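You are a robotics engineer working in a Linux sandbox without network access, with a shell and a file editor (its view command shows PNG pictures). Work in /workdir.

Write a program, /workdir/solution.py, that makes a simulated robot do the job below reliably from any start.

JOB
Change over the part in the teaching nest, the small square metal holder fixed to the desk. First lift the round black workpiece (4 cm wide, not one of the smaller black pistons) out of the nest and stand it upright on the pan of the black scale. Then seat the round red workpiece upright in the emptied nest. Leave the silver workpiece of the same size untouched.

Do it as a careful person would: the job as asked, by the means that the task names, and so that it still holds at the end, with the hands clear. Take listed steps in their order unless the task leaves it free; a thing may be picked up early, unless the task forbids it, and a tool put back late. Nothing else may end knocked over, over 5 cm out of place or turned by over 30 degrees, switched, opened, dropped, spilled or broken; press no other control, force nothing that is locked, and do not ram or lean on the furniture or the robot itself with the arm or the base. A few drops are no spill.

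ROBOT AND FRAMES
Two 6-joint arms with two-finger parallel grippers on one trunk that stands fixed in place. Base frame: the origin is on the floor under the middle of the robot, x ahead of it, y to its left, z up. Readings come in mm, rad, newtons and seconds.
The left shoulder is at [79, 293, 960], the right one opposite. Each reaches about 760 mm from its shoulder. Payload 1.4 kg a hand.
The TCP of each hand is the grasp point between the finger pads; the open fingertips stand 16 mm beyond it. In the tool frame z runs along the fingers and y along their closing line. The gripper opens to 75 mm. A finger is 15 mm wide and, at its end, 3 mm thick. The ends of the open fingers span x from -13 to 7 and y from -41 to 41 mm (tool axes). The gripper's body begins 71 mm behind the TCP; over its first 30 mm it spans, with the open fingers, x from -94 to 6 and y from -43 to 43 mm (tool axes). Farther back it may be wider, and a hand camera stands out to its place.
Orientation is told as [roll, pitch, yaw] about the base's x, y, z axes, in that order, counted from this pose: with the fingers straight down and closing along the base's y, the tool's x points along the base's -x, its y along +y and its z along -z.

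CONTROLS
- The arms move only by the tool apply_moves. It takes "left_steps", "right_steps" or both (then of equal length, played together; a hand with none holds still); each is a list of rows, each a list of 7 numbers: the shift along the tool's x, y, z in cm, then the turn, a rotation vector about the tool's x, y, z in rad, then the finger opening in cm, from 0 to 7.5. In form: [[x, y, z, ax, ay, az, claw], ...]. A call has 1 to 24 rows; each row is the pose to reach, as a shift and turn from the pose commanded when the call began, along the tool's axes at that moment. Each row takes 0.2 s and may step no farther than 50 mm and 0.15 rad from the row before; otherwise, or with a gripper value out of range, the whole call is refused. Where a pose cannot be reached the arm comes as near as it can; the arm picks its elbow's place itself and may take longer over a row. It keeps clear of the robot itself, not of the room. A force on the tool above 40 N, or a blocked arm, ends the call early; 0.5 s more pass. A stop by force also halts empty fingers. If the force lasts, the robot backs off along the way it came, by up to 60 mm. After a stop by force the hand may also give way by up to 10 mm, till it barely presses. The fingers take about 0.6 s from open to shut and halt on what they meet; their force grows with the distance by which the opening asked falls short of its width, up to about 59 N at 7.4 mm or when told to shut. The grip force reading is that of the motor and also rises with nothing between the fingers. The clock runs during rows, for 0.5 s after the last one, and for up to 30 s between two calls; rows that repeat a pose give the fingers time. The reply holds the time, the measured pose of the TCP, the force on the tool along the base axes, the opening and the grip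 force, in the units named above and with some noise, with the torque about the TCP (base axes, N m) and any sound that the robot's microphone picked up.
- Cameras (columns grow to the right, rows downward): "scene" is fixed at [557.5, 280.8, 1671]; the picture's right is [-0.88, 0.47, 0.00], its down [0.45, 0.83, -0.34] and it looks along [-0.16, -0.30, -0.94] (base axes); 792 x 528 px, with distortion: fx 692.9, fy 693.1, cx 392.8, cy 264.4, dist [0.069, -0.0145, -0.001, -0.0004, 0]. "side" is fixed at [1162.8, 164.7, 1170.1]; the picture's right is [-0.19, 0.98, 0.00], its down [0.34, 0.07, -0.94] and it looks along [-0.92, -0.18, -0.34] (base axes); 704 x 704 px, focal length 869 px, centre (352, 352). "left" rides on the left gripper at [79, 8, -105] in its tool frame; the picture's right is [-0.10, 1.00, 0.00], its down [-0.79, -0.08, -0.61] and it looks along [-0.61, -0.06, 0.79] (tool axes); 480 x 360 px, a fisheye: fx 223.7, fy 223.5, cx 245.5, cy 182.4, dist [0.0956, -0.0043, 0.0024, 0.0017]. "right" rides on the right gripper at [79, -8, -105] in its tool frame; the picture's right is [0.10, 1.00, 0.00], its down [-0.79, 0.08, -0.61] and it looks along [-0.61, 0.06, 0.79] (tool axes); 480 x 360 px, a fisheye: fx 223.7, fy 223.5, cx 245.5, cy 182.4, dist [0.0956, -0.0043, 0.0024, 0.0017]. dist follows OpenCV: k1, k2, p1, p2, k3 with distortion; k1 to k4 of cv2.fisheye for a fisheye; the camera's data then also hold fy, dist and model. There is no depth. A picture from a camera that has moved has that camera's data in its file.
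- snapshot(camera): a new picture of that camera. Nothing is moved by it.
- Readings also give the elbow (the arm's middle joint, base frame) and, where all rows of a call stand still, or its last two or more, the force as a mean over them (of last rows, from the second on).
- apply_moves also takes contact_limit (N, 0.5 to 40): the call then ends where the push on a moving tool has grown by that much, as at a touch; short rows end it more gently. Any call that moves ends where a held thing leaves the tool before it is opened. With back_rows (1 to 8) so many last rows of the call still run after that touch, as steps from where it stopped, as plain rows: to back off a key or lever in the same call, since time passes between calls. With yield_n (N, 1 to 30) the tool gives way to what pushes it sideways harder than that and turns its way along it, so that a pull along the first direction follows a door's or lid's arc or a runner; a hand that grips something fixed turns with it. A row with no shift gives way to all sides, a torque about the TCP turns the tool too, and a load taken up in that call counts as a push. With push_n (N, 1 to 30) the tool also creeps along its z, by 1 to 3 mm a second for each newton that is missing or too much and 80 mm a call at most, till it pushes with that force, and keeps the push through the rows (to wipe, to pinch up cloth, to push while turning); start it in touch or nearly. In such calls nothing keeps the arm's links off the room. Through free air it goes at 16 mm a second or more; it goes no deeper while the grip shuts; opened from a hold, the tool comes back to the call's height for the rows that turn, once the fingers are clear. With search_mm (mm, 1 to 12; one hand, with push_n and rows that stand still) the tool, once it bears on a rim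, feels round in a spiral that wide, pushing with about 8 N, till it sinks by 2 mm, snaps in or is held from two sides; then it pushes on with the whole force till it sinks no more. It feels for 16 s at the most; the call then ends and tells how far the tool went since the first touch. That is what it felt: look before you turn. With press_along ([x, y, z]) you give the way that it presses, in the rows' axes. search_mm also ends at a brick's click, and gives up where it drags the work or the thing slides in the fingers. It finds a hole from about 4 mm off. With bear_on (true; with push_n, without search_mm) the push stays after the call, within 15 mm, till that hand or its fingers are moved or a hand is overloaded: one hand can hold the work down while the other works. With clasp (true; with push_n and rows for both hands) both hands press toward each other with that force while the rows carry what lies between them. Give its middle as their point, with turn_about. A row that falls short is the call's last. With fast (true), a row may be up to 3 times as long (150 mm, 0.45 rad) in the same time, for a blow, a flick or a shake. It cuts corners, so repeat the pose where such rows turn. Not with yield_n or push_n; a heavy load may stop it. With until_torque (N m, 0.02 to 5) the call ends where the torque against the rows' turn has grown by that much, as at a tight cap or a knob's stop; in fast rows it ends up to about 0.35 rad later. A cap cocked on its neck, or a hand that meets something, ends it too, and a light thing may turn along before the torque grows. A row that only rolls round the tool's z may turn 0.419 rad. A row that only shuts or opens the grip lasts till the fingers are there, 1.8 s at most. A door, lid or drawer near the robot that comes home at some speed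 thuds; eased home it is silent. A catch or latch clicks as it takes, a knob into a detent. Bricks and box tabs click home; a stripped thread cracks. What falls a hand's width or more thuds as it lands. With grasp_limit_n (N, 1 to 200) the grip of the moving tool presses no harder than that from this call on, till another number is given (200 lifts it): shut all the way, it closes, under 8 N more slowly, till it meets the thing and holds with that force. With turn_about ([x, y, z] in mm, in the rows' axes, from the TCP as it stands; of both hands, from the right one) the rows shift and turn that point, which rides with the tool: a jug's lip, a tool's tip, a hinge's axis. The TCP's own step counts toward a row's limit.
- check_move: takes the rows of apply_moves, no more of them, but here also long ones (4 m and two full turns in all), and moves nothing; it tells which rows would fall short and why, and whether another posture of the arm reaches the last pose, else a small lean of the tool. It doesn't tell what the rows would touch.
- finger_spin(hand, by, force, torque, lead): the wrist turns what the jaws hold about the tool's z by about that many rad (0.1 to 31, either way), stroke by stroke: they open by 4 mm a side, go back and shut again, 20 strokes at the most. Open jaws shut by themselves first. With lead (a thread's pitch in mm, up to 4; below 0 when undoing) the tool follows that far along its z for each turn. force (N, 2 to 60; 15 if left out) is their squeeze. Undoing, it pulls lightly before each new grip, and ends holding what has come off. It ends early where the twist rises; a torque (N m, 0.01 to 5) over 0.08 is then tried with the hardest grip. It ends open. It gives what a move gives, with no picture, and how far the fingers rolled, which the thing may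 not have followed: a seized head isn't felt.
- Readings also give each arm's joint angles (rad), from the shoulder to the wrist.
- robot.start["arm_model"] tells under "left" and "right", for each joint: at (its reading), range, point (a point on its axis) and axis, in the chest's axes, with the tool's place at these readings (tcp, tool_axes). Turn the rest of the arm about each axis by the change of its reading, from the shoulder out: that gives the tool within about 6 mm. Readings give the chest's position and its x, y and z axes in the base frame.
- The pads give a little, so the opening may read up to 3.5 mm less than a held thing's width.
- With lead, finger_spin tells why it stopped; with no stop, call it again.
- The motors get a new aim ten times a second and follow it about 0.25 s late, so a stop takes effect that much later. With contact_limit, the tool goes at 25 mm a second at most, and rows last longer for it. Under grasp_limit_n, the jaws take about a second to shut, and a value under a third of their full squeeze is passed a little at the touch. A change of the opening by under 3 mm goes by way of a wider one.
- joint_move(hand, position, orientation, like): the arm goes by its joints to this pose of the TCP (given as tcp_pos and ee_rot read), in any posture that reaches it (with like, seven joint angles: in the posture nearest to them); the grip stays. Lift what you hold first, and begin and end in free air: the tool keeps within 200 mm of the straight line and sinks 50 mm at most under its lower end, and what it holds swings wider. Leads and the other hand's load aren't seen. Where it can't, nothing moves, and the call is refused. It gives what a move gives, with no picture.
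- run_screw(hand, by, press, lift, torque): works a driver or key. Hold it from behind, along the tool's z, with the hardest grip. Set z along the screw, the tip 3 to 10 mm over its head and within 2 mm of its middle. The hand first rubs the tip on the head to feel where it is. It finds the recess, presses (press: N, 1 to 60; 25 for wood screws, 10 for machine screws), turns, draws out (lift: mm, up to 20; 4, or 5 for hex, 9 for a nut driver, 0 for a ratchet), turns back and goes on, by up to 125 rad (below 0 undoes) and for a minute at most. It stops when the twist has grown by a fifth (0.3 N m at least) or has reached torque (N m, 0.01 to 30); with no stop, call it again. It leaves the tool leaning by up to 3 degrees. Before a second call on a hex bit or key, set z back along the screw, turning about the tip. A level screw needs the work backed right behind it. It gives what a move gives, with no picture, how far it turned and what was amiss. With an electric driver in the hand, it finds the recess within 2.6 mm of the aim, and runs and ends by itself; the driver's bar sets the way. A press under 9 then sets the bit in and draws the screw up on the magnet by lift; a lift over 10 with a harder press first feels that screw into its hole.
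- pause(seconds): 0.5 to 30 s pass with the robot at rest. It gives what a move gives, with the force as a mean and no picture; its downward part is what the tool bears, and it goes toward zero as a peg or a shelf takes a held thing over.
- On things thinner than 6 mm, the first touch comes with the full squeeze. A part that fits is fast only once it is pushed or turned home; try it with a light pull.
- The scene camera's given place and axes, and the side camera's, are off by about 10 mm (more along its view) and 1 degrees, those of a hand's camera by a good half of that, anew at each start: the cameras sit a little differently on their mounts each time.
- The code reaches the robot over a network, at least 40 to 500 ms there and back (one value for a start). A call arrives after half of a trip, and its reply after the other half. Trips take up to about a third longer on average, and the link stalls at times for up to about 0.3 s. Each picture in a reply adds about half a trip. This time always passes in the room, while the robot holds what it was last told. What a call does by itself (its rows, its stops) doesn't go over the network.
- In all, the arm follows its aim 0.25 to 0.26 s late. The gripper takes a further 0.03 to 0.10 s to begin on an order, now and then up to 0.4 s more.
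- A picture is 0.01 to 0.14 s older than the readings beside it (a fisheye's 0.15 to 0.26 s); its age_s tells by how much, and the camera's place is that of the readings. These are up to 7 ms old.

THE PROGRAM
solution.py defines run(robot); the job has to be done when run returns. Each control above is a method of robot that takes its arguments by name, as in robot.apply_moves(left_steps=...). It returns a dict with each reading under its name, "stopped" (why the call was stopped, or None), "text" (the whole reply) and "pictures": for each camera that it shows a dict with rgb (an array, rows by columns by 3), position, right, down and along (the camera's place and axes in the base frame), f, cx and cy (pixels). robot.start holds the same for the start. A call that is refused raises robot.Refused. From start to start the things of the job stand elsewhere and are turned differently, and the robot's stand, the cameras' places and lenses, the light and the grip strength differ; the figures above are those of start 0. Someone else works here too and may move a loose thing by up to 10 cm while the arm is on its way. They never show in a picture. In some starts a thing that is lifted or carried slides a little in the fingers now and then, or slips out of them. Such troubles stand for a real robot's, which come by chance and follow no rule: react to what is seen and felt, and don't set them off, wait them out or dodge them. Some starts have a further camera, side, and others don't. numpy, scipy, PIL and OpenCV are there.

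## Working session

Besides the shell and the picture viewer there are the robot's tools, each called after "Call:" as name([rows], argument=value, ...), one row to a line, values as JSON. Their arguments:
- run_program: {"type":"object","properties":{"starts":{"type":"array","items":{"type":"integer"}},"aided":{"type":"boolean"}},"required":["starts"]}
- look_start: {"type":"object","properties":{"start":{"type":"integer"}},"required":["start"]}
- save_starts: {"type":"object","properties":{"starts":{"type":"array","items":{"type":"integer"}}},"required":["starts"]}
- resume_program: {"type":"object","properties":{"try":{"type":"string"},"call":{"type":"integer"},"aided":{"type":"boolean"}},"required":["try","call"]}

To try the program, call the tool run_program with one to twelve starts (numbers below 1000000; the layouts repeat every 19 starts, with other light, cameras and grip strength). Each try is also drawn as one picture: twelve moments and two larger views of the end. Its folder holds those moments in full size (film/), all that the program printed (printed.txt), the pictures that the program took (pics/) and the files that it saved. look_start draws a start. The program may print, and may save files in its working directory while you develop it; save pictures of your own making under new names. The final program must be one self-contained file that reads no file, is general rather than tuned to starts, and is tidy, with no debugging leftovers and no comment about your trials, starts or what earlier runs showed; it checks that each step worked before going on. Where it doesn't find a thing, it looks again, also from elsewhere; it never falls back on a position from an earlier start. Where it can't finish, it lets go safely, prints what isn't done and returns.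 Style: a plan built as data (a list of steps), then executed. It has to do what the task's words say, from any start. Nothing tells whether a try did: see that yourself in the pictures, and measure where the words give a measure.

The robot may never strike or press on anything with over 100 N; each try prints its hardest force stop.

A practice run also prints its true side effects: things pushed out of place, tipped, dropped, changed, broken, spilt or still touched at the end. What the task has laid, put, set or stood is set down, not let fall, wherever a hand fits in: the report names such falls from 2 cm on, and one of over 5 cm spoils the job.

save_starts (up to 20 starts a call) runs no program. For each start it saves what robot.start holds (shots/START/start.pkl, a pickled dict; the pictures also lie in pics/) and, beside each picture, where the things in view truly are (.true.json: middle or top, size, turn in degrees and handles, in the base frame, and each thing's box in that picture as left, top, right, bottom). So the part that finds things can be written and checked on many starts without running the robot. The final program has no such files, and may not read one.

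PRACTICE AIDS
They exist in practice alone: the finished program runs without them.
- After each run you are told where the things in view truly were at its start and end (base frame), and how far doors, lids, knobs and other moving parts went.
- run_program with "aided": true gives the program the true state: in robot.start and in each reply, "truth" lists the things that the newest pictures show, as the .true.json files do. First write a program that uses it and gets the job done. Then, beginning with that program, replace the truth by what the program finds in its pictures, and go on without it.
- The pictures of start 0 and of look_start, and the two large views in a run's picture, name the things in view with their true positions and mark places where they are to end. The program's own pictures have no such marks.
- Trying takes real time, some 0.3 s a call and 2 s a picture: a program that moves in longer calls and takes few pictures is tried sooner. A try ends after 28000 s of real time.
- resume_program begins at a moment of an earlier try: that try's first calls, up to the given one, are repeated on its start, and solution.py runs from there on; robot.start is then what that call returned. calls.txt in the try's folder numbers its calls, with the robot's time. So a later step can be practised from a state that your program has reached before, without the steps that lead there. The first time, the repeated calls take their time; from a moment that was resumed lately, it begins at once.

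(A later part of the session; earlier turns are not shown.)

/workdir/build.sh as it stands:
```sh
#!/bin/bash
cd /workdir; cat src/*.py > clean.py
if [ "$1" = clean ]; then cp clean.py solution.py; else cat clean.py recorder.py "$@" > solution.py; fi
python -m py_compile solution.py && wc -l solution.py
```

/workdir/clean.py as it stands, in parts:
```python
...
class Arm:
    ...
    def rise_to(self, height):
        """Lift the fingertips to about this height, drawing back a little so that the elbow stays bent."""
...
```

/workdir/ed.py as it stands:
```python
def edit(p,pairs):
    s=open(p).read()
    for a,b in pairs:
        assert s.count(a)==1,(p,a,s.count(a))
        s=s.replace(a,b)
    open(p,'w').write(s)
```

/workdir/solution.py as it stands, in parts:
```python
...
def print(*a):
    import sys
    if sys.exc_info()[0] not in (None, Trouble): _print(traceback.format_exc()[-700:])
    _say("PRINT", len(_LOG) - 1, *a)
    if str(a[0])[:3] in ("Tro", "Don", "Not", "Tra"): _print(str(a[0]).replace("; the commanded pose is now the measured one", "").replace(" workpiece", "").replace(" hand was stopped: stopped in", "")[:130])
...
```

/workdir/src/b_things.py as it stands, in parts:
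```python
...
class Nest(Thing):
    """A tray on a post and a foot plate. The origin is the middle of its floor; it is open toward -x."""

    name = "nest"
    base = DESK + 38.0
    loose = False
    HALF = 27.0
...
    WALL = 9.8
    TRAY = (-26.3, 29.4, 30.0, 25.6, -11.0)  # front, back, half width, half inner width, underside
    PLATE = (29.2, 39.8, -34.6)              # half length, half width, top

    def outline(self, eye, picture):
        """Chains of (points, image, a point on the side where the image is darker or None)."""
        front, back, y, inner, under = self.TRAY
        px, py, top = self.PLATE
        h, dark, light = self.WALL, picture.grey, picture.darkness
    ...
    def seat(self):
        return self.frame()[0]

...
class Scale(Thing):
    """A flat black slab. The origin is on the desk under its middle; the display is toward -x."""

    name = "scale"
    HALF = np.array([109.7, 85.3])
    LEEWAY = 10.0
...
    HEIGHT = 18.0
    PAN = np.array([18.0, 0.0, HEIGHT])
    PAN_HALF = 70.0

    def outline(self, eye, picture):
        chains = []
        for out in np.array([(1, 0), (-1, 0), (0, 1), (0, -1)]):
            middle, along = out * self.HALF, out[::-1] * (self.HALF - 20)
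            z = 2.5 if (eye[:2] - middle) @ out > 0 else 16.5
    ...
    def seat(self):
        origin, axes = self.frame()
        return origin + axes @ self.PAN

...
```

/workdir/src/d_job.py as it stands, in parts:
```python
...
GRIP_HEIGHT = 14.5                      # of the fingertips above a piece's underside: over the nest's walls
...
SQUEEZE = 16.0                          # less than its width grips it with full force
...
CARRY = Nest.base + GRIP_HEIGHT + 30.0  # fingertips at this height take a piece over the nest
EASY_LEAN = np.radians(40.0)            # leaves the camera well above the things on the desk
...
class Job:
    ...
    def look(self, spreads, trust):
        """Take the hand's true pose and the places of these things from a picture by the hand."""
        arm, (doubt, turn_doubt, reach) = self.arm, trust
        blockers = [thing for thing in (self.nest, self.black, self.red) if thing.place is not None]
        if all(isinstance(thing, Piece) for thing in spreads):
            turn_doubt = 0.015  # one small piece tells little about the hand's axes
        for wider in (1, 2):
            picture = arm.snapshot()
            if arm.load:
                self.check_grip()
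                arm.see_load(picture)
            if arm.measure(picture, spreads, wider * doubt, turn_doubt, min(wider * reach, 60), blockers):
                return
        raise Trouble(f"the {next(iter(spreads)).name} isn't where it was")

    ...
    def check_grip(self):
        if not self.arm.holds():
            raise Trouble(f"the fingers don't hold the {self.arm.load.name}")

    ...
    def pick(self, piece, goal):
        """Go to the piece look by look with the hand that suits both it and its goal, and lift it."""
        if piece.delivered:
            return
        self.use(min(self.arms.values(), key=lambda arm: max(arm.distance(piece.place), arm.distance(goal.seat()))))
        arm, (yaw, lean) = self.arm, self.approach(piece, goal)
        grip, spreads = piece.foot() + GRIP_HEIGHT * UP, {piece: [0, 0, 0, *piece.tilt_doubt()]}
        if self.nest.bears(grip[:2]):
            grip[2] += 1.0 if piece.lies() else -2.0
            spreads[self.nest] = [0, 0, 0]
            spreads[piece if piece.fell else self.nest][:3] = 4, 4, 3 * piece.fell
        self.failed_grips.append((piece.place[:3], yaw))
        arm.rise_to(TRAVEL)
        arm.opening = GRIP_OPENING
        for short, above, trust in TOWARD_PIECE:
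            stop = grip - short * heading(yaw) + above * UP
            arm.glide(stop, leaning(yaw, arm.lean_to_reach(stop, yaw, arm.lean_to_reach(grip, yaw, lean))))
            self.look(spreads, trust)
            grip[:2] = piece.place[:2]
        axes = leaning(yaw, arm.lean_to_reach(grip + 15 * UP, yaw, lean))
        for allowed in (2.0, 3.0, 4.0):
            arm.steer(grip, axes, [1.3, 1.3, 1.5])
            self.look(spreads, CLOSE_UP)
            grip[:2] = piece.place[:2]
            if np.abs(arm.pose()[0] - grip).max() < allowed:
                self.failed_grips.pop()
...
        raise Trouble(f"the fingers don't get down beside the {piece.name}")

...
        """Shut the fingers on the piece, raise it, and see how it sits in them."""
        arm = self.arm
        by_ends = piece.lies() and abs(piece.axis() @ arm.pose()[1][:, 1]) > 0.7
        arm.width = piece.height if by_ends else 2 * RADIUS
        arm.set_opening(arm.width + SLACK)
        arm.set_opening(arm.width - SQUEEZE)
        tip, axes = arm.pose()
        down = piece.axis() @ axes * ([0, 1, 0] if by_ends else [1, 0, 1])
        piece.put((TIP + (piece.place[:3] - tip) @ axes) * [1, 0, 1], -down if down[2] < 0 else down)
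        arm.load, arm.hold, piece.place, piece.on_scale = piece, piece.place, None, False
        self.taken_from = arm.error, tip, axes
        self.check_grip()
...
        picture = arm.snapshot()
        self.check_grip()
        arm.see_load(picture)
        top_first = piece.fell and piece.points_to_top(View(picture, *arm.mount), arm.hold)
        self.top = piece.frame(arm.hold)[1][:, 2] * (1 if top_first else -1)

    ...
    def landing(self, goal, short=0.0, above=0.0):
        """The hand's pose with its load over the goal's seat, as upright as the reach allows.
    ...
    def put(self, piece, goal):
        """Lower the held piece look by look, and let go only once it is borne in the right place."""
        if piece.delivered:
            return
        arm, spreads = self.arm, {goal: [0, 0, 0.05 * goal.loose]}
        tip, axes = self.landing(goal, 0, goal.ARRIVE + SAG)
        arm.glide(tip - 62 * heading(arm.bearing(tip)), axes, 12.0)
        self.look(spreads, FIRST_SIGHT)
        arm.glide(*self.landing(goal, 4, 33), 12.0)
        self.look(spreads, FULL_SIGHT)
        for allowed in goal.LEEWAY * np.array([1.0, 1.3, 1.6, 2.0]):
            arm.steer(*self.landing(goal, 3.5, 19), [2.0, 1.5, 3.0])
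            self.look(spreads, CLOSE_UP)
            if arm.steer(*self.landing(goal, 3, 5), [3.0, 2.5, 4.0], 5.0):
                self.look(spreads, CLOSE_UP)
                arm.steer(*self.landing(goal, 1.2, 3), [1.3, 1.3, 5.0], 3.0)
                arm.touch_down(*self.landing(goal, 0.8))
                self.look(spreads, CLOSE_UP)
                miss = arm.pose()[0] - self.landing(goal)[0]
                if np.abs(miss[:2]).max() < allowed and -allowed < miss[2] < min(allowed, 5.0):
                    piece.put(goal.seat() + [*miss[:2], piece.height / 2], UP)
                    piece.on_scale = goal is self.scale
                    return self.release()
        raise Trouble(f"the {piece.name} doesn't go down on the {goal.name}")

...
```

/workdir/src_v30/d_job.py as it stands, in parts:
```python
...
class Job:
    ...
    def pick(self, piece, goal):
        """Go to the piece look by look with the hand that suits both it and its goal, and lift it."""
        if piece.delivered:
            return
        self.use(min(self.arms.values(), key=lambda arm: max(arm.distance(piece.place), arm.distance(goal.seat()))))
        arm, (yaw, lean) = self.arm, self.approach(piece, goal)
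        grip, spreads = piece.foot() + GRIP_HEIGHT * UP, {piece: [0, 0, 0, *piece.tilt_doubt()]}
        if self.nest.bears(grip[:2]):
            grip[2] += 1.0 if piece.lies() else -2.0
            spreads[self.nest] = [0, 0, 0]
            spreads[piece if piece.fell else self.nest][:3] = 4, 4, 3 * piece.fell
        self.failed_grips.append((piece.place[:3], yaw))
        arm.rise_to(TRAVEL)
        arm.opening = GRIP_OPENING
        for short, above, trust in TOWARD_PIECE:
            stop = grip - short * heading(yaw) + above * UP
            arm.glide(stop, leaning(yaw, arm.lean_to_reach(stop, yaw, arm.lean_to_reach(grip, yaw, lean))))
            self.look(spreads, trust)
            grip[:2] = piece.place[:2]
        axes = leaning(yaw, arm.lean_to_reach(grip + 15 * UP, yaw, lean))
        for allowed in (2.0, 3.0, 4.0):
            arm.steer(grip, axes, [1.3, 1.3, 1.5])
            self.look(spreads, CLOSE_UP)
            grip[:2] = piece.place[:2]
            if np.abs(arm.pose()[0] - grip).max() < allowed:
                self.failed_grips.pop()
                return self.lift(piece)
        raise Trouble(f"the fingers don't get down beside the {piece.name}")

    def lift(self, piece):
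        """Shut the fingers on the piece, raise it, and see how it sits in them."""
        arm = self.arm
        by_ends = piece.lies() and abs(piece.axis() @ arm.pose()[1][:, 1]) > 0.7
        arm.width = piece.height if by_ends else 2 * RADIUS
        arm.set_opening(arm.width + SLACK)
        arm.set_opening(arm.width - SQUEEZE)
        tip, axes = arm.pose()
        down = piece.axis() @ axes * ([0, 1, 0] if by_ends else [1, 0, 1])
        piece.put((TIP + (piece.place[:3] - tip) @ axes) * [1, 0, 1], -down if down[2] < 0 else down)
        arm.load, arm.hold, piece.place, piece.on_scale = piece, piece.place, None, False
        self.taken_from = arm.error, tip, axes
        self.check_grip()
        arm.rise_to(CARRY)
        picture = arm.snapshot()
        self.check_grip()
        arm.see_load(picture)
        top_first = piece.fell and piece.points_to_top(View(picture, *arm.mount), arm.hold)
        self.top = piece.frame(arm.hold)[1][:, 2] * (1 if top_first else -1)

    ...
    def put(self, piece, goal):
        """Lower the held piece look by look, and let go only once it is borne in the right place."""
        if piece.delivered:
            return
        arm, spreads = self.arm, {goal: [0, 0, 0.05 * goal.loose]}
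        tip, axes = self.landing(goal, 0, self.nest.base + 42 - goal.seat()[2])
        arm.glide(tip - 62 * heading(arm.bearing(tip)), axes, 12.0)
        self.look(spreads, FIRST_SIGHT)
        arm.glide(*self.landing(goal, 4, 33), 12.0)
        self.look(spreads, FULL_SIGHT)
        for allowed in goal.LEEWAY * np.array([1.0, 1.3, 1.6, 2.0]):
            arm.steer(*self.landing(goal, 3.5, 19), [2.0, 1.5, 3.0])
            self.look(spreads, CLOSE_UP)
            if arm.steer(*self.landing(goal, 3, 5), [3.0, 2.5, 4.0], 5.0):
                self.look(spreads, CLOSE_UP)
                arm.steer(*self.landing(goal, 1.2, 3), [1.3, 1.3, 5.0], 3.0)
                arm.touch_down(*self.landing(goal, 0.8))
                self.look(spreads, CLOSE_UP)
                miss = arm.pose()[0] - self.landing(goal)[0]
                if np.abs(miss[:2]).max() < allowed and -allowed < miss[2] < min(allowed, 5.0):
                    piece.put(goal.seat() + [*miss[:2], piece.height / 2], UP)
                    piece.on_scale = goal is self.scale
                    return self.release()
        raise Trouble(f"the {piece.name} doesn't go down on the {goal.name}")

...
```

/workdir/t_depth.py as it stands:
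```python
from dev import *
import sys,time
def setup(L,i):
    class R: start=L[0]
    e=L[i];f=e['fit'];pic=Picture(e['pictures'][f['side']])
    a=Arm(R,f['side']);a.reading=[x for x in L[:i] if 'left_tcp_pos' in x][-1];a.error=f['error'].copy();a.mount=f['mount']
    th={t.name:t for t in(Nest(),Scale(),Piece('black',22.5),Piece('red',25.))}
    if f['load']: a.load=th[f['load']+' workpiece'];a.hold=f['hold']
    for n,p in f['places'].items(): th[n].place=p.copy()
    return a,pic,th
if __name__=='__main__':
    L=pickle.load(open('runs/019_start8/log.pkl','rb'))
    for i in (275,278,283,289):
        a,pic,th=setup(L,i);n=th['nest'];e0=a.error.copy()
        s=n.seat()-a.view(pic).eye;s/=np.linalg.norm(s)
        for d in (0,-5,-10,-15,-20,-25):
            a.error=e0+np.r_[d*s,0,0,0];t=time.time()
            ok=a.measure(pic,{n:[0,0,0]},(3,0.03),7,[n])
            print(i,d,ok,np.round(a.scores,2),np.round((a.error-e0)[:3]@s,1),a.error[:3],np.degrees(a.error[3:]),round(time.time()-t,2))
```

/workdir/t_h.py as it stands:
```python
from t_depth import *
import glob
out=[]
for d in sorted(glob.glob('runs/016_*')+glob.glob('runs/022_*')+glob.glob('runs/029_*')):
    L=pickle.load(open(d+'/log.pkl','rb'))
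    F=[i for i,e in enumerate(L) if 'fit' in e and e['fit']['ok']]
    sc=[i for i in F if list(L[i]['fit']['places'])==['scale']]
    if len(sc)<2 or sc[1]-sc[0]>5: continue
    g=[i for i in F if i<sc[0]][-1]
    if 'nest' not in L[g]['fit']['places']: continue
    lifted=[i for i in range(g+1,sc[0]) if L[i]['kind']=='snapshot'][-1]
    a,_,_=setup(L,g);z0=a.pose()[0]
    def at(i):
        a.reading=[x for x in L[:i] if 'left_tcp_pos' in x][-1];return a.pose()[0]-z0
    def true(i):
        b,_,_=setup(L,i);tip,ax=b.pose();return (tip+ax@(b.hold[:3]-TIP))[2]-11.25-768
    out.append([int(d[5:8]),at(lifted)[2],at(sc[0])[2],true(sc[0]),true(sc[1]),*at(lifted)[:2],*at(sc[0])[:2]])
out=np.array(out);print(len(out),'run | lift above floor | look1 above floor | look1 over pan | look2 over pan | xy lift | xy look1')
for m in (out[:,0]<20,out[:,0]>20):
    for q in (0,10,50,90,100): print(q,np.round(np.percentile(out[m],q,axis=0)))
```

```bash
cd /workdir && diff -rq src src_v30; python - <<'EOF'
from ed import edit
edit('src/b_things.py',[
('''    LEEWAY = 3.0  # how far from the seat a piece may be set down
''','''    LEEWAY = 3.0   # how far from the seat a piece may be set down
    ARRIVE = 31.0  # how far above the seat a piece is carried here
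'''),
('''    LEEWAY = 10.0
''','''    LEEWAY = 10.0
    ARRIVE = 43.0  # no higher than it takes to pass the nest's walls
''')])
edit('src/d_job.py',[
('return self.lift(piece)','return self.lift(piece, goal)'),
('def lift(self, piece):','def lift(self, piece, goal):'),
('''        self.check_grip()
        arm.rise_to(CARRY)
''','''        self.check_grip()
        arm.rise_to(goal.seat()[2] + goal.ARRIVE + GRIP_HEIGHT)
'''),
('self.landing(goal, 0, self.nest.base + 42 - goal.seat()[2])','self.landing(goal, 0, goal.ARRIVE + SAG)'),
('''CARRY = Nest.base''','''SAG = 10.0                              # of the hand below its command
CARRY = Nest.base''')])
EOF
./build.sh
```

```text
1283 solution.py
```

Call:
run_program(starts=[707,705,713,714], aided=true)

```text
start 707: the program ran to its end; ended at 154 s after 128 calls; force stops 0; side effects: none; picture: runs/031_start707/film.png
truly, at the start (base frame, mm): black workpiece middle [635.0, 35.0, 799.0], turned -90.0 degrees; parts scale pan top [598.0, -105.0, 768.0], turned -90.0 degrees; red workpiece middle [400.0, 99.0, 762.0], turned 55.0 degrees; teaching nest on the desk top [635.0, 35.0, 788.0], turned -90.0 degrees; silver workpiece middle [473.0, 163.0, 762.0], turned -169.0 degrees; parts scale tare button middle [494.0, -160.0, 769.0], slid to -0.0 (shut 0.0, open 2.0); parts scale middle [580.0, -105.0, 759.0], turned -90.0 degrees; marker pen middle [690.0, 100.0, 759.0], turned -2.0 degrees
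truly, at the end (base frame, mm): black workpiece middle [603.0, -105.0, 779.0], turned -97.0 degrees; parts scale pan top [598.0, -105.0, 768.0], turned -90.0 degrees; red workpiece middle [635.0, 33.0, 800.0], turned 57.0 degrees; teaching nest on the desk top [635.0, 35.0, 788.0], turned -90.0 degrees; silver workpiece middle [473.0, 163.0, 762.0], turned -169.0 degrees; parts scale tare button middle [494.0, -160.0, 769.0], slid to -0.0 (shut 0.0, open 2.0)
truly, parts that move: parts scale tare button slides from 0 (shut) to 2 (open) mm: -0 at the start, -0 to -0 on the way, -0 at the end; feed key slides from 0 (shut) to 2 (open) mm: -0 at the start, -0 to -0 on the way, -0 at the end; swing key slides from 0 (shut) to 2 (open) mm: -0 at the start, -0 to -0 on the way, -0 at the end
Done.

start 705: the program ran to its end; ended at 177 s after 142 calls; force stops 0; side effects: none; picture: runs/031_start705/film.png
truly, at the start (base frame, mm): black workpiece middle [685.0, 30.0, 799.0], turned 84.0 degrees; parts scale pan top [648.0, -105.0, 768.0], turned -90.0 degrees; red workpiece middle [467.0, 51.0, 762.0], turned -68.0 degrees; teaching nest on the desk top [685.0, 35.0, 788.0], turned -90.0 degrees; silver workpiece middle [428.0, 214.0, 762.0], turned 90.0 degrees; parts scale tare button middle [544.0, -160.0, 769.0], slid to -0.0 (shut 0.0, open 2.0); parts scale middle [630.0, -105.0, 759.0], turned -90.0 degrees
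truly, at the end (base frame, mm): black workpiece middle [648.0, -109.0, 779.0], turned 71.0 degrees; parts scale pan top [648.0, -105.0, 768.0], turned -90.0 degrees; red workpiece middle [686.0, 35.0, 800.0], turned -60.0 degrees; teaching nest on the desk top [685.0, 35.0, 788.0], turned -90.0 degrees; silver workpiece middle [428.0, 214.0, 762.0], turned 90.0 degrees; parts scale tare button middle [544.0, -160.0, 769.0], slid to -0.0 (shut 0.0, open 2.0)
truly, parts that move: parts scale tare button slides from 0 (shut) to 2 (open) mm: -0 at the start, -0 to -0 on the way, -0 at the end; feed key slides from 0 (shut) to 2 (open) mm: -0 at the start, -0 to -0 on the way, -0 at the end
Done.

start 713: the program ran to its end; ended at 146 s after 122 calls; force stops 0; side effects: none; picture: runs/031_start713/film.png
truly, at the start (base frame, mm): black workpiece middle [585.0, -15.0, 799.0], turned -90.0 degrees; parts scale pan top [548.0, -155.0, 768.0], turned -90.0 degrees; red workpiece middle [431.0, 33.0, 762.0], turned -165.0 degrees; teaching nest on the desk top [585.0, -15.0, 788.0], turned -90.0 degrees; silver workpiece middle [337.0, 140.0, 762.0], turned -89.0 degrees; parts scale tare button middle [444.0, -210.0, 769.0], slid to -0.0 (shut 0.0, open 2.0); parts scale middle [530.0, -155.0, 759.0], turned -90.0 degrees; marker pen middle [640.0, 50.0, 759.0], turned -2.0 degrees; grey workpiece pallet middle [645.0, -350.0, 756.0], turned -90.0 degrees; silver piston middle [697.0, -85.0, 764.0], turned -90.0 degrees
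truly, at the end (base frame, mm): black workpiece middle [554.0, -154.0, 779.0], turned -99.0 degrees; parts scale pan top [548.0, -155.0, 768.0], turned -90.0 degrees; red workpiece middle [585.0, -13.0, 800.0], turned -179.0 degrees; teaching nest on the desk top [585.0, -15.0, 788.0], turned -90.0 degrees; silver workpiece middle [337.0, 140.0, 762.0], turned -89.0 degrees; parts scale tare button middle [444.0, -210.0, 769.0], slid to -0.0 (shut 0.0, open 2.0); parts scale middle [530.0, -155.0, 759.0], turned -90.0 degrees
truly, parts that move: parts scale tare button slides from 0 (shut) to 2 (open) mm: -0 at the start, -0 to -0 on the way, -0 at the end; test key slides from 0 (shut) to 2 (open) mm: -0 at the start, -0 to -0 on the way, -0 at the end; laptop space key slides from 0 (shut) to 1 (open) mm: -0 at the start, -0 to -0 on the way, -0 at the end; feed key slides from 0 (shut) to 2 (open) mm: -0 at the start, -0 to -0 on the way, -0 at the end; swing key slides from 0 (shut) to 2 (open) mm: -0 at the start, -0 to -0 on the way, -0 at the end
Done.

start 714: the program ran to its end; ended at 665 s after 445 calls; force stops 0; side effects: none; picture: runs/031_start714/film.png
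truly, at the start (base frame, mm): black workpiece middle [635.0, 85.0, 799.0], turned -90.0 degrees; parts scale pan top [598.0, -55.0, 768.0], turned -90.0 degrees; red workpiece middle [428.0, 258.0, 762.0], turned -147.0 degrees; teaching nest on the desk top [635.0, 85.0, 788.0], turned -90.0 degrees; silver workpiece middle [444.0, 365.0, 762.0], turned -161.0 degrees; parts scale tare button middle [494.0, -110.0, 769.0], slid to -0.0 (shut 0.0, open 2.0); parts scale middle [580.0, -55.0, 759.0], turned -90.0 degrees
truly, at the end (base frame, mm): black workpiece middle [602.0, -55.0, 779.0], turned -35.0 degrees; parts scale pan top [598.0, -55.0, 768.0], turned -90.0 degrees; red workpiece middle [635.0, 85.0, 800.0], turned 155.0 degrees; teaching nest on the desk top [635.0, 85.0, 788.0], turned -90.0 degrees; silver workpiece middle [444.0, 365.0, 762.0], turned -161.0 degrees; parts scale tare button middle [494.0, -110.0, 769.0], slid to -0.0 (shut 0.0, open 2.0)
truly, parts that move: parts scale tare button slides from 0 (shut) to 2 (open) mm: -0 at the start, -0 to -0 on the way, -0 at the end; feed key slides from 0 (shut) to 2 (open) mm: -0 at the start, -0 to -0 on the way, -0 at the end; test key slides from 0 (shut) to 2 (open) mm: -0 at the start, -0 to -0 on the way, -0 at the end; swing key slides from 0 (shut) to 2 (open) mm: -0 at the start, -0 to -0 on the way, -0 at the end
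Trouble in 'stand the black on the scale': the left row 12 (left hand): the held thing left the tool
Trouble in 'lift the black out of the nest': the right row 10 (right hand): the held thing left the tool
Trouble in 'lift the black out of the nest': the fingers don't get down beside the black
Trouble in 'lift the black out of the nest': the fingers don't get down beside the black
Trouble in 'lift the black out of the nest': the fingers don't get down beside the black
Trouble in 'pick up the red': the red isn't where it was
Trouble in 'seat the red in the nest': the left row 17 (left hand): the held thing left the tool
Trouble in 'turn the red over if it has toppled': the red had toppled and needs a new grip
Trouble in 'turn the red over if it has toppled': the red had toppled and needs a new grip
Done.
```

```bash
cd /workdir && ./build.sh clean && sed -i "s#^for d in sorted(.*#for d in sorted(glob.glob('runs/031_*')):#; s#^for m in .*#for m in (out[:,0]>20,):#" t_h.py && python t_h.py
```

```text
1238 solution.py
3 run | lift above floor | look1 above floor | look1 over pan | look2 over pan | xy lift | xy look1
0 [  31.   19.   22.   39.   34.  -11.   -6.  -97. -159.]
10 [  31.   20.   22.   41.   34.  -10.   -5.  -97. -158.]
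50 [  31.   22.   24.   46.   34.   -8.   -3.  -96. -155.]
90 [  31.   23.   26.   46.   37.   -8.    3.  -90. -104.]
100 [ 31.  23.  27.  46.  38.  -7.   4. -88. -92.]
```

```bash
cd /workdir && cp solution.py final_d.py && rm -rf src_v31 && cp -r src src_v31 && grep -n "PRINT" runs/031_start714/log.txt | cut -c1-110 | head -14; awk '/PRINT.*right row 10/{f=1} f&&n<22{print substr($0,1,190);n++}' runs/031_start714/log.txt; ls runs/031_start714/pics | grep scene.png | tr '\n' ' '
```

```text
3:PRINT 12 yaw off 0.0 40.0
15:PRINT 32 Trouble in 'stand the black workpiece on the scale': the left hand was stopped: stopped in row 12 
19:PRINT 45 yaw off -10.0 40.0
29:PRINT 63 Trouble in 'lift the black workpiece out of the nest': the right hand was stopped: stopped in row 
32:PRINT 70 yaw off -50.0 46.0
45:PRINT 116 Trouble in 'lift the black workpiece out of the nest': the fingers don't get down beside the blac
48:PRINT 123 yaw off -30.0 46.0
61:PRINT 162 Trouble in 'lift the black workpiece out of the nest': the fingers don't get down beside the blac
64:PRINT 169 yaw off -10.0 40.0
77:PRINT 205 Trouble in 'lift the black workpiece out of the nest': the fingers don't get down beside the blac
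80:PRINT 212 yaw off 10.0 40.0
110:PRINT 264 yaw off 0.0 40.0
116:PRINT 271 Trouble in 'pick up the red workpiece': the red workpiece isn't where it was
119:PRINT 278 yaw off 0.0 40.0
000_scene.png 006_scene.png 046_scene.png 084_scene.png 146_scene.png 197_scene.png 244_scene.png 300_scene.png 315_scene.png 342_scene.png 388_scene.png 435_scene.png 489_scene.png 490_scene.png 
```

View /workdir/runs/031_start714/film.png

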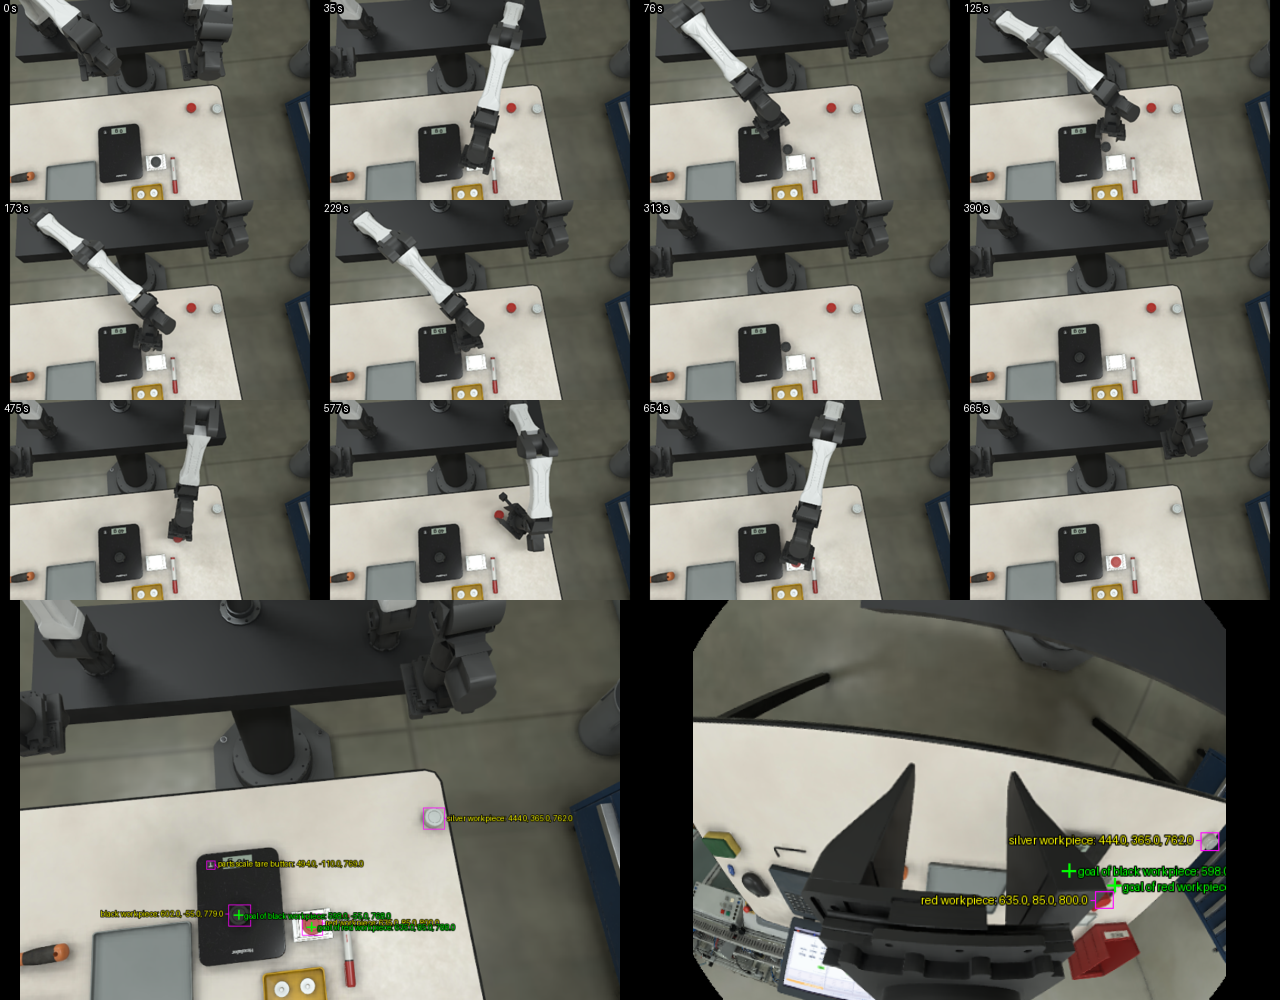

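```bash
cd /workdir && sed -n '39,44p;55,60p;71,76p;87,93p' runs/031_start714/log.txt | sed -E 's/measure right .*tip/tip/; s/array//; s/ +/ /g' | cut -c1-110; sed -n 1,6p runs/031_start714/calls.txt >/dev/null; ls runs/031_start714/pics | grep right.png | tr -d '_right.png' | tr '\n' ' '
```

```text
81 steer False 11 miss [3.7 1.6 4.1] lead [-0.5 -0.3 -5.6]
93 tip [579.2 60.6 767.9] [-15.6 50.7] [([574.4, 58.1])]
94 steer False 10 miss [4.5 1.8 3.8] lead [-1. 0.1 -5.5]
105 tip [578.8 60.3 768.6] [-15.4 50.4] [([574.5, 57.6])]
106 steer False 9 miss [3.9 1.1 4.5] lead [-1.8 0.6 -6. ]
116 tip [578.4 59.1 768.5] [-15.7 50.9] [([574.1, 58.1])]
132 steer False 9 miss [2.4 2.7 5.4] lead [-0.1 -0.5 -6.5]
142 tip [577.1 62. 768.7] [ 4.7 46.7] [([573.4, 58.1])]
143 steer False 8 miss [1.8 3.1 3.7] lead [ 1.1 -0.7 -5.3]
152 tip [575.3 61.5 768.7] [ 4.6 46.5] [([572.6, 58.6])]
153 steer False 8 miss [4.2 3. 4.9] lead [-1.4 -0.9 -5.6]
162 tip [576.7 61.5 768.8] [ 4.7 46.6] [([573.2, 58.1])]
178 steer False 8 miss [2.8 2.2 6. ] lead [-0.3 -0.6 -6.4]
187 tip [574.9 61.5 769.8] [24.7 40.5] [([571.6, 58.5])]
188 steer False 7 miss [3.4 3.7 4.8] lead [-0.5 -1.3 -5.2]
196 tip [575.2 62.2 769.8] [24.8 40.5] [([571.1, 58.7])]
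197 steer False 7 miss [3.8 3.9 4.9] lead [-1.4 -1.4 -5.5]
205 tip [574.9 62.5 769.2] [24.8 40.8] [([571., 59.])]
221 steer True 4 miss [ 0.4 -0.1 1. ] lead [-0.3 2.3 -6.4]
226 tip [568.8 61. 765.2] [44.6 39.9] [([568.4, 60. ])]
229 glide [559.7 52.2 837.5] miss [ -5.6 -0.9 -15.8]
231 load 0 [11. 0.5 16.9] [-2.1 37.8] gap 38.4
232 glide [544.6 -75.5 836.1] miss [ -2.9 1. -10.2]
234 load 0 [ 9.5 0.6 20.1] [-2.8 34.9] gap 38.4
234 tip [541.2 -75.5 827. ] [27.7 34.1] [([585.8, -52.7])]
000 050 053 057 061 065 072 089 093 097 112 126 139 150 153 156 168 179 190 200 204 207 218 227 237 247 250 254 260 265 269 272 276 281 290 295 
```

```bash
cd /workdir && cmp solution.py final_d.py && echo final; awk 'length>120' solution.py; grep -c "print(" solution.py; grep -nE "open\(|pickle|truth|imread" solution.py
```

```text
final
2
```

Call:
run_program(starts=[810,811,812,813,814,815,816,817,818,819,820,821])

```text
start 810: the program ran to its end; ended at 159 s after 121 calls; force stops 0; side effects: none; picture: runs/032_start810/film.png
truly, at the start (base frame, mm): black workpiece middle [635.0, 35.0, 799.0], turned -90.0 degrees; parts scale pan top [598.0, -105.0, 768.0], turned -90.0 degrees; red workpiece middle [372.0, 107.0, 762.0], turned 133.0 degrees; teaching nest on the desk top [635.0, 35.0, 788.0], turned -90.0 degrees; silver workpiece middle [544.0, 201.0, 762.0], turned -132.0 degrees; parts scale tare button middle [494.0, -160.0, 769.0], slid to -0.0 (shut 0.0, open 2.0); parts scale middle [580.0, -105.0, 759.0], turned -90.0 degrees; marker pen middle [690.0, 100.0, 759.0], turned -2.0 degrees
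truly, at the end (base frame, mm): black workpiece middle [601.0, -104.0, 779.0], turned -99.0 degrees; parts scale pan top [598.0, -105.0, 768.0], turned -90.0 degrees; red workpiece middle [637.0, 34.0, 800.0], turned 138.0 degrees; teaching nest on the desk top [635.0, 35.0, 788.0], turned -90.0 degrees; silver workpiece middle [544.0, 201.0, 762.0], turned -132.0 degrees; parts scale tare button middle [494.0, -160.0, 769.0], slid to -0.0 (shut 0.0, open 2.0)
truly, parts that move: parts scale tare button slides from 0 (shut) to 2 (open) mm: -0 at the start, -0 to -0 on the way, -0 at the end; feed key slides from 0 (shut) to 2 (open) mm: -0 at the start, -0 to -0 on the way, -0 at the end; swing key slides from 0 (shut) to 2 (open) mm: -0 at the start, -0 to -0 on the way, -0 at the end
Done.

start 811: the program ran to its end; ended at 321 s after 249 calls; force stops 0; side effects: none; picture: runs/032_start811/film.png
truly, at the start (base frame, mm): black workpiece middle [685.0, -15.0, 799.0], turned -90.0 degrees; parts scale pan top [648.0, -155.0, 768.0], turned -90.0 degrees; red workpiece middle [539.0, 2.0, 762.0], turned 76.0 degrees; teaching nest on the desk top [685.0, -15.0, 788.0], turned -90.0 degrees; silver workpiece middle [515.0, 260.0, 762.0], turned 158.0 degrees; parts scale tare button middle [544.0, -210.0, 769.0], slid to -0.0 (shut 0.0, open 2.0); parts scale middle [630.0, -155.0, 759.0], turned -90.0 degrees
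truly, at the end (base frame, mm): black workpiece middle [649.0, -155.0, 779.0], turned -102.0 degrees; parts scale pan top [648.0, -155.0, 768.0], turned -90.0 degrees; red workpiece middle [683.0, -14.0, 800.0], turned 69.0 degrees; teaching nest on the desk top [685.0, -15.0, 788.0], turned -90.0 degrees; silver workpiece middle [515.0, 260.0, 762.0], turned 158.0 degrees; parts scale tare button middle [544.0, -210.0, 769.0], slid to -0.0 (shut 0.0, open 2.0)
truly, parts that move: parts scale tare button slides from 0 (shut) to 2 (open) mm: -0 at the start, -0 to -0 on the way, -0 at the end; feed key slides from 0 (shut) to 2 (open) mm: -0 at the start, -0 to -0 on the way, -0 at the end; swing key slides from 0 (shut) to 2 (open) mm: -0 at the start, -0 to -0 on the way, -0 at the end
Trouble in 'stand the black workpiece on the scale': the right hand was stopped: stopped in row 13 (right hand): the held thing left the tool; the commanded pose is now the measured one
Trouble in 'lift the black workpiece out of the nest': the black workpiece isn't where it was
Trouble in 'stand the black workpiece on the scale': the fingers don't hold the black workpiece
Trouble in 'lift the black workpiece out of the nest': the right hand was stopped: stopped in row 7 (right hand): the held thing left the tool; the commanded pose is now the measured one
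Done.

start 812: the program ran to its end; ended at 148 s after 117 calls; force stops 0; side effects: none; picture: runs/032_start812/film.png
truly, at the start (base frame, mm): black workpiece middle [635.0, 35.0, 799.0], turned -90.0 degrees; parts scale pan top [598.0, -105.0, 768.0], turned -90.0 degrees; red workpiece middle [491.0, 51.0, 762.0], turned 137.0 degrees; teaching nest on the desk top [635.0, 35.0, 788.0], turned -90.0 degrees; silver workpiece middle [478.0, 163.0, 762.0], turned 107.0 degrees; parts scale tare button middle [494.0, -160.0, 769.0], slid to -0.0 (shut 0.0, open 2.0); parts scale middle [580.0, -105.0, 759.0], turned -90.0 degrees; grey workpiece pallet middle [695.0, -300.0, 756.0], turned -90.0 degrees; marker pen middle [690.0, 100.0, 759.0], turned -2.0 degrees
truly, at the end (base frame, mm): black workpiece middle [594.0, -103.0, 779.0], turned -102.0 degrees; parts scale pan top [598.0, -105.0, 768.0], turned -90.0 degrees; red workpiece middle [636.0, 34.0, 800.0], turned 142.0 degrees; teaching nest on the desk top [635.0, 35.0, 788.0], turned -90.0 degrees; silver workpiece middle [478.0, 163.0, 762.0], turned 107.0 degrees; parts scale tare button middle [494.0, -160.0, 769.0], slid to -0.0 (shut 0.0, open 2.0)
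truly, parts that move: parts scale tare button slides from 0 (shut) to 2 (open) mm: -0 at the start, -0 to -0 on the way, -0 at the end; feed key slides from 0 (shut) to 2 (open) mm: -0 at the start, -0 to -0 on the way, -0 at the end; test key slides from 0 (shut) to 2 (open) mm: -0 at the start, -0 to -0 on the way, -0 at the end
Done.

start 813: the program ran to its end; ended at 209 s after 150 calls; force stops 0; side effects: none; picture: runs/032_start813/film.png
truly, at the start (base frame, mm): black workpiece middle [679.0, 31.0, 799.0], turned 13.0 degrees; parts scale pan top [648.0, -105.0, 768.0], turned -90.0 degrees; red workpiece middle [420.0, 115.0, 762.0], turned -15.0 degrees; teaching nest on the desk top [685.0, 35.0, 788.0], turned -90.0 degrees; silver workpiece middle [540.0, 302.0, 762.0], turned 28.0 degrees; parts scale tare button middle [544.0, -160.0, 769.0], slid to -0.0 (shut 0.0, open 2.0); parts scale middle [630.0, -105.0, 759.0], turned -90.0 degrees
truly, at the end (base frame, mm): black workpiece middle [652.0, -104.0, 779.0], turned 6.0 degrees; parts scale pan top [648.0, -105.0, 768.0], turned -90.0 degrees; red workpiece middle [685.0, 35.0, 800.0], turned -12.0 degrees; teaching nest on the desk top [685.0, 35.0, 788.0], turned -90.0 degrees; silver workpiece middle [540.0, 302.0, 762.0], turned 28.0 degrees; parts scale tare button middle [544.0, -160.0, 769.0], slid to -0.0 (shut 0.0, open 2.0)
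truly, parts that move: parts scale tare button slides from 0 (shut) to 2 (open) mm: -0 at the start, -0 to -0 on the way, -0 at the end; swing key slides from 0 (shut) to 2 (open) mm: -0 at the start, -0 to -0 on the way, -0 at the end; feed key slides from 0 (shut) to 2 (open) mm: -0 at the start, -0 to -0 on the way, -0 at the end
Done.

start 814: the program ran to its end; ended at 222 s after 156 calls; force stops 0; side effects: none; picture: runs/032_start814/film.png
truly, at the start (base frame, mm): black workpiece middle [635.0, -15.0, 799.0], turned -90.0 degrees; parts scale pan top [598.0, -155.0, 768.0], turned -90.0 degrees; red workpiece middle [576.0, 102.0, 762.0], turned -118.0 degrees; teaching nest on the desk top [635.0, -15.0, 788.0], turned -90.0 degrees; silver workpiece middle [506.0, 218.0, 762.0], turned 33.0 degrees; parts scale tare button middle [494.0, -210.0, 769.0], slid to -0.0 (shut 0.0, open 2.0); parts scale middle [580.0, -155.0, 759.0], turned -90.0 degrees
truly, at the end (base frame, mm): black workpiece middle [600.0, -156.0, 779.0], turned -102.0 degrees; parts scale pan top [598.0, -155.0, 768.0], turned -90.0 degrees; red workpiece middle [635.0, -13.0, 800.0], turned -128.0 degrees; teaching nest on the desk top [635.0, -15.0, 788.0], turned -90.0 degrees; silver workpiece middle [506.0, 218.0, 762.0], turned 33.0 degrees; parts scale tare button middle [494.0, -210.0, 769.0], slid to -0.0 (shut 0.0, open 2.0); parts scale middle [580.0, -155.0, 759.0], turned -90.0 degrees
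truly, parts that move: parts scale tare button slides from 0 (shut) to 2 (open) mm: -0 at the start, -0 to -0 on the way, -0 at the end; feed key slides from 0 (shut) to 2 (open) mm: -0 at the start, -0 to -0 on the way, -0 at the end; swing key slides from 0 (shut) to 2 (open) mm: -0 at the start, -0 to -0 on the way, -0 at the end
Trouble in 'pick up the red workpiece': the right hand was stopped: stopped in row 10 (right hand): the held thing left the tool; the commanded pose is now the measured one
Done.

start 815: the program ran to its end; ended at 140 s after 117 calls; force stops 0; side effects: none; picture: runs/032_start815/film.png
truly, at the start (base frame, mm): black workpiece middle [585.0, 35.0, 799.0], turned -90.0 degrees; parts scale pan top [548.0, -105.0, 768.0], turned -90.0 degrees; red workpiece middle [511.0, 137.0, 762.0], turned -80.0 degrees; teaching nest on the desk top [585.0, 35.0, 788.0], turned -90.0 degrees; silver workpiece middle [342.0, 140.0, 762.0], turned -23.0 degrees; parts scale tare button middle [444.0, -160.0, 769.0], slid to -0.0 (shut 0.0, open 2.0); parts scale middle [530.0, -105.0, 759.0], turned -90.0 degrees; marker pen middle [640.0, 100.0, 759.0], turned -2.0 degrees; grey workpiece pallet middle [645.0, -300.0, 756.0], turned -90.0 degrees
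truly, at the end (base frame, mm): black workpiece middle [547.0, -107.0, 779.0], turned -103.0 degrees; parts scale pan top [548.0, -105.0, 768.0], turned -90.0 degrees; red workpiece middle [585.0, 34.0, 800.0], turned -88.0 degrees; teaching nest on the desk top [585.0, 35.0, 788.0], turned -90.0 degrees; silver workpiece middle [342.0, 140.0, 762.0], turned -23.0 degrees; parts scale tare button middle [444.0, -160.0, 769.0], slid to -0.0 (shut 0.0, open 2.0); parts scale middle [530.0, -105.0, 759.0], turned -90.0 degrees; cross screwdriver middle [585.0, -540.0, 765.0], turned -87.0 degrees
truly, parts that move: parts scale tare button slides from 0 (shut) to 2 (open) mm: -0 at the start, -0 to -0 on the way, -0 at the end; feed key slides from 0 (shut) to 2 (open) mm: -0 at the start, -0 to -0 on the way, -0 at the end
Done.

start 816: the program ran to its end; ended at 173 s after 122 calls; force stops 0; side effects: none; picture: runs/032_start816/film.png
truly, at the start (base frame, mm): black workpiece middle [635.0, -15.0, 799.0], turned -90.0 degrees; parts scale pan top [598.0, -155.0, 768.0], turned -90.0 degrees; red workpiece middle [543.0, 101.0, 762.0], turned -135.0 degrees; teaching nest on the desk top [635.0, -15.0, 788.0], turned -90.0 degrees; silver workpiece middle [403.0, -15.0, 762.0], turned -82.0 degrees; parts scale tare button middle [494.0, -210.0, 769.0], slid to -0.0 (shut 0.0, open 2.0); parts scale middle [580.0, -155.0, 759.0], turned -90.0 degrees; marker pen middle [690.0, 50.0, 759.0], turned -2.0 degrees
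truly, at the end (base frame, mm): black workpiece middle [598.0, -155.0, 779.0], turned -99.0 degrees; parts scale pan top [598.0, -155.0, 768.0], turned -90.0 degrees; red workpiece middle [635.0, -17.0, 800.0], turned -142.0 degrees; teaching nest on the desk top [635.0, -15.0, 788.0], turned -90.0 degrees; silver workpiece middle [403.0, -15.0, 762.0], turned -82.0 degrees; parts scale tare button middle [494.0, -210.0, 769.0], slid to -0.0 (shut 0.0, open 2.0); parts scale middle [580.0, -155.0, 759.0], turned -90.0 degrees
truly, parts that move: parts scale tare button slides from 0 (shut) to 2 (open) mm: -0 at the start, -0 to -0 on the way, -0 at the end; feed key slides from 0 (shut) to 2 (open) mm: -0 at the start, -0 to -0 on the way, -0 at the end; swing key slides from 0 (shut) to 2 (open) mm: -0 at the start, -0 to -0 on the way, -0 at the end
Done.

start 817: the program ran to its end; ended at 207 s after 144 calls; force stops 0; side effects: none; picture: runs/032_start817/film.png
truly, at the start (base frame, mm): black workpiece middle [585.0, 35.0, 799.0], turned -90.0 degrees; parts scale pan top [548.0, -105.0, 768.0], turned -90.0 degrees; red workpiece middle [483.0, 130.0, 762.0], turned -30.0 degrees; teaching nest on the desk top [585.0, 35.0, 788.0], turned -90.0 degrees; silver workpiece middle [411.0, 271.0, 762.0], turned 92.0 degrees; parts scale tare button middle [444.0, -160.0, 769.0], slid to -0.0 (shut 0.0, open 2.0); parts scale middle [530.0, -105.0, 759.0], turned -90.0 degrees; marker pen middle [640.0, 100.0, 759.0], turned -2.0 degrees; grey workpiece pallet middle [645.0, -300.0, 756.0], turned -90.0 degrees
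truly, at the end (base frame, mm): black workpiece middle [547.0, -106.0, 779.0], turned -104.0 degrees; parts scale pan top [548.0, -105.0, 768.0], turned -90.0 degrees; red workpiece middle [586.0, 34.0, 800.0], turned -33.0 degrees; teaching nest on the desk top [585.0, 35.0, 788.0], turned -90.0 degrees; silver workpiece middle [411.0, 271.0, 762.0], turned 92.0 degrees; parts scale tare button middle [444.0, -160.0, 769.0], slid to -0.0 (shut 0.0, open 2.0); parts scale middle [530.0, -105.0, 759.0], turned -90.0 degrees; cross screwdriver middle [585.0, -540.0, 765.0], turned -87.0 degrees
truly, parts that move: parts scale tare button slides from 0 (shut) to 2 (open) mm: -0 at the start, -0 to -0 on the way, -0 at the end; feed key slides from 0 (shut) to 2 (open) mm: -0 at the start, -0 to -0 on the way, -0 at the end
Done.

start 818: the program ran to its end; ended at 194 s after 114 calls; force stops 0; side effects: none; picture: runs/032_start818/film.png
truly, at the start (base frame, mm): black workpiece middle [635.0, 85.0, 799.0], turned -90.0 degrees; parts scale pan top [598.0, -55.0, 768.0], turned -90.0 degrees; red workpiece middle [474.0, 132.0, 762.0], turned 170.0 degrees; teaching nest on the desk top [635.0, 85.0, 788.0], turned -90.0 degrees; silver workpiece middle [516.0, 253.0, 762.0], turned 173.0 degrees; parts scale tare button middle [494.0, -110.0, 769.0], slid to -0.0 (shut 0.0, open 2.0); parts scale middle [580.0, -55.0, 759.0], turned -90.0 degrees; marker pen middle [690.0, 150.0, 759.0], turned -2.0 degrees
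truly, at the end (base frame, mm): black workpiece middle [598.0, -55.0, 779.0], turned -104.0 degrees; parts scale pan top [598.0, -55.0, 768.0], turned -90.0 degrees; red workpiece middle [635.0, 85.0, 800.0], turned 163.0 degrees; teaching nest on the desk top [635.0, 85.0, 788.0], turned -90.0 degrees; silver workpiece middle [516.0, 253.0, 762.0], turned 173.0 degrees; parts scale tare button middle [494.0, -110.0, 769.0], slid to -0.0 (shut 0.0, open 2.0)
truly, parts that move: parts scale tare button slides from 0 (shut) to 2 (open) mm: -0 at the start, -0 to -0 on the way, -0 at the end; feed key slides from 0 (shut) to 2 (open) mm: -0 at the start, -0 to -0 on the way, -0 at the end; swing key slides from 0 (shut) to 2 (open) mm: -0 at the start, -0 to -0 on the way, -0 at the end
Done.

start 819: the program ran to its end; ended at 574 s after 386 calls; force stops 0; side effects: none; picture: runs/032_start819/film.png
truly, at the start (base frame, mm): black workpiece middle [685.0, 30.0, 799.0], turned 84.0 degrees; parts scale pan top [648.0, -105.0, 768.0], turned -90.0 degrees; red workpiece middle [467.0, 51.0, 762.0], turned -68.0 degrees; teaching nest on the desk top [685.0, 35.0, 788.0], turned -90.0 degrees; silver workpiece middle [428.0, 214.0, 762.0], turned 90.0 degrees; parts scale tare button middle [544.0, -160.0, 769.0], slid to -0.0 (shut 0.0, open 2.0)
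truly, at the end (base frame, mm): black workpiece middle [654.0, -103.0, 779.0], turned 76.0 degrees; parts scale pan top [648.0, -105.0, 768.0], turned -90.0 degrees; red workpiece middle [684.0, 35.0, 800.0], turned 80.0 degrees; teaching nest on the desk top [685.0, 35.0, 788.0], turned -90.0 degrees; silver workpiece middle [428.0, 214.0, 762.0], turned 90.0 degrees; parts scale tare button middle [544.0, -160.0, 769.0], slid to -0.0 (shut 0.0, open 2.0)
truly, parts that move: parts scale tare button slides from 0 (shut) to 2 (open) mm: -0 at the start, -0 to -0 on the way, -0 at the end; feed key slides from 0 (shut) to 2 (open) mm: -0 at the start, -0 to -0 on the way, -0 at the end; swing key slides from 0 (shut) to 2 (open) mm: -0 at the start, -0 to -0 on the way, -0 at the end
Trouble in 'pick up the red workpiece': the red workpiece isn't where it was
Trouble in 'pick up the red workpiece': the left hand was stopped: stopped in row 10 (left hand): the held thing left the tool; the commanded pose is now the measured one
Trouble in 'turn the red workpiece over if it has toppled': the red workpiece had toppled and needs a new grip
Trouble in 'turn the red workpiece over if it has toppled': the red workpiece had toppled and needs a new grip
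Trouble in 'pick up the red workpiece': the left hand was stopped: stopped in row 9 (left hand): the held thing left the tool; the commanded pose is now the measured one
Trouble in 'pick up the red workpiece': the fingers don't hold the red workpiece
Trouble in 'turn the red workpiece over if it has toppled': the red workpiece had toppled and needs a new grip
Trouble in 'pick up the red workpiece': the left hand was stopped: stopped in row 9 (left hand): the held thing left the tool; the commanded pose is now the measured one
Done.

start 820: the program ran to its end; ended at 174 s after 149 calls; force stops 0; side effects: none; picture: runs/032_start820/film.png
truly, at the start (base frame, mm): black workpiece middle [635.0, 85.0, 799.0], turned -90.0 degrees; parts scale pan top [598.0, -55.0, 768.0], turned -90.0 degrees; red workpiece middle [502.0, 269.0, 762.0], turned 36.0 degrees; teaching nest on the desk top [635.0, 85.0, 788.0], turned -90.0 degrees; silver workpiece middle [561.0, 162.0, 762.0], turned -53.0 degrees; parts scale tare button middle [494.0, -110.0, 769.0], slid to -0.0 (shut 0.0, open 2.0); parts scale middle [580.0, -55.0, 759.0], turned -90.0 degrees
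truly, at the end (base frame, mm): black workpiece middle [596.0, -58.0, 779.0], turned -102.0 degrees; parts scale pan top [598.0, -55.0, 768.0], turned -90.0 degrees; red workpiece middle [634.0, 86.0, 800.0], turned 20.0 degrees; teaching nest on the desk top [635.0, 85.0, 788.0], turned -90.0 degrees; silver workpiece middle [561.0, 162.0, 762.0], turned -53.0 degrees; parts scale tare button middle [494.0, -110.0, 769.0], slid to -0.0 (shut 0.0, open 2.0)
truly, parts that move: parts scale tare button slides from 0 (shut) to 2 (open) mm: -0 at the start, -0 to -0 on the way, -0 at the end; feed key slides from 0 (shut) to 2 (open) mm: -0 at the start, -0 to -0 on the way, -0 at the end
Done.

start 821: the program ran to its end; ended at 204 s after 143 calls; force stops 0; side effects: none; picture: runs/032_start821/film.png
truly, at the start (base frame, mm): black workpiece middle [635.0, 35.0, 799.0], turned -90.0 degrees; parts scale pan top [598.0, -105.0, 768.0], turned -90.0 degrees; red workpiece middle [400.0, 99.0, 762.0], turned 55.0 degrees; teaching nest on the desk top [635.0, 35.0, 788.0], turned -90.0 degrees; silver workpiece middle [473.0, 163.0, 762.0], turned -169.0 degrees; parts scale tare button middle [494.0, -160.0, 769.0], slid to -0.0 (shut 0.0, open 2.0); parts scale middle [580.0, -105.0, 759.0], turned -90.0 degrees; marker pen middle [690.0, 100.0, 759.0], turned -2.0 degrees
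truly, at the end (base frame, mm): black workpiece middle [600.0, -105.0, 779.0], turned -100.0 degrees; parts scale pan top [598.0, -105.0, 768.0], turned -90.0 degrees; red workpiece middle [637.0, 34.0, 800.0], turned 57.0 degrees; teaching nest on the desk top [635.0, 35.0, 788.0], turned -90.0 degrees; silver workpiece middle [473.0, 163.0, 762.0], turned -169.0 degrees; parts scale tare button middle [494.0, -160.0, 769.0], slid to -0.0 (shut 0.0, open 2.0)
truly, parts that move: parts scale tare button slides from 0 (shut) to 2 (open) mm: -0 at the start, -0 to -0 on the way, -0 at the end; feed key slides from 0 (shut) to 2 (open) mm: -0 at the start, -0 to -0 on the way, -0 at the end; swing key slides from 0 (shut) to 2 (open) mm: -0 at the start, -0 to -0 on the way, -0 at the end; test key slides from 0 (shut) to 2 (open) mm: -0 at the start, -0 to -0 on the way, -0 at the end
Trouble in 'pick up the red workpiece': the red workpiece isn't where it was
Done.
```

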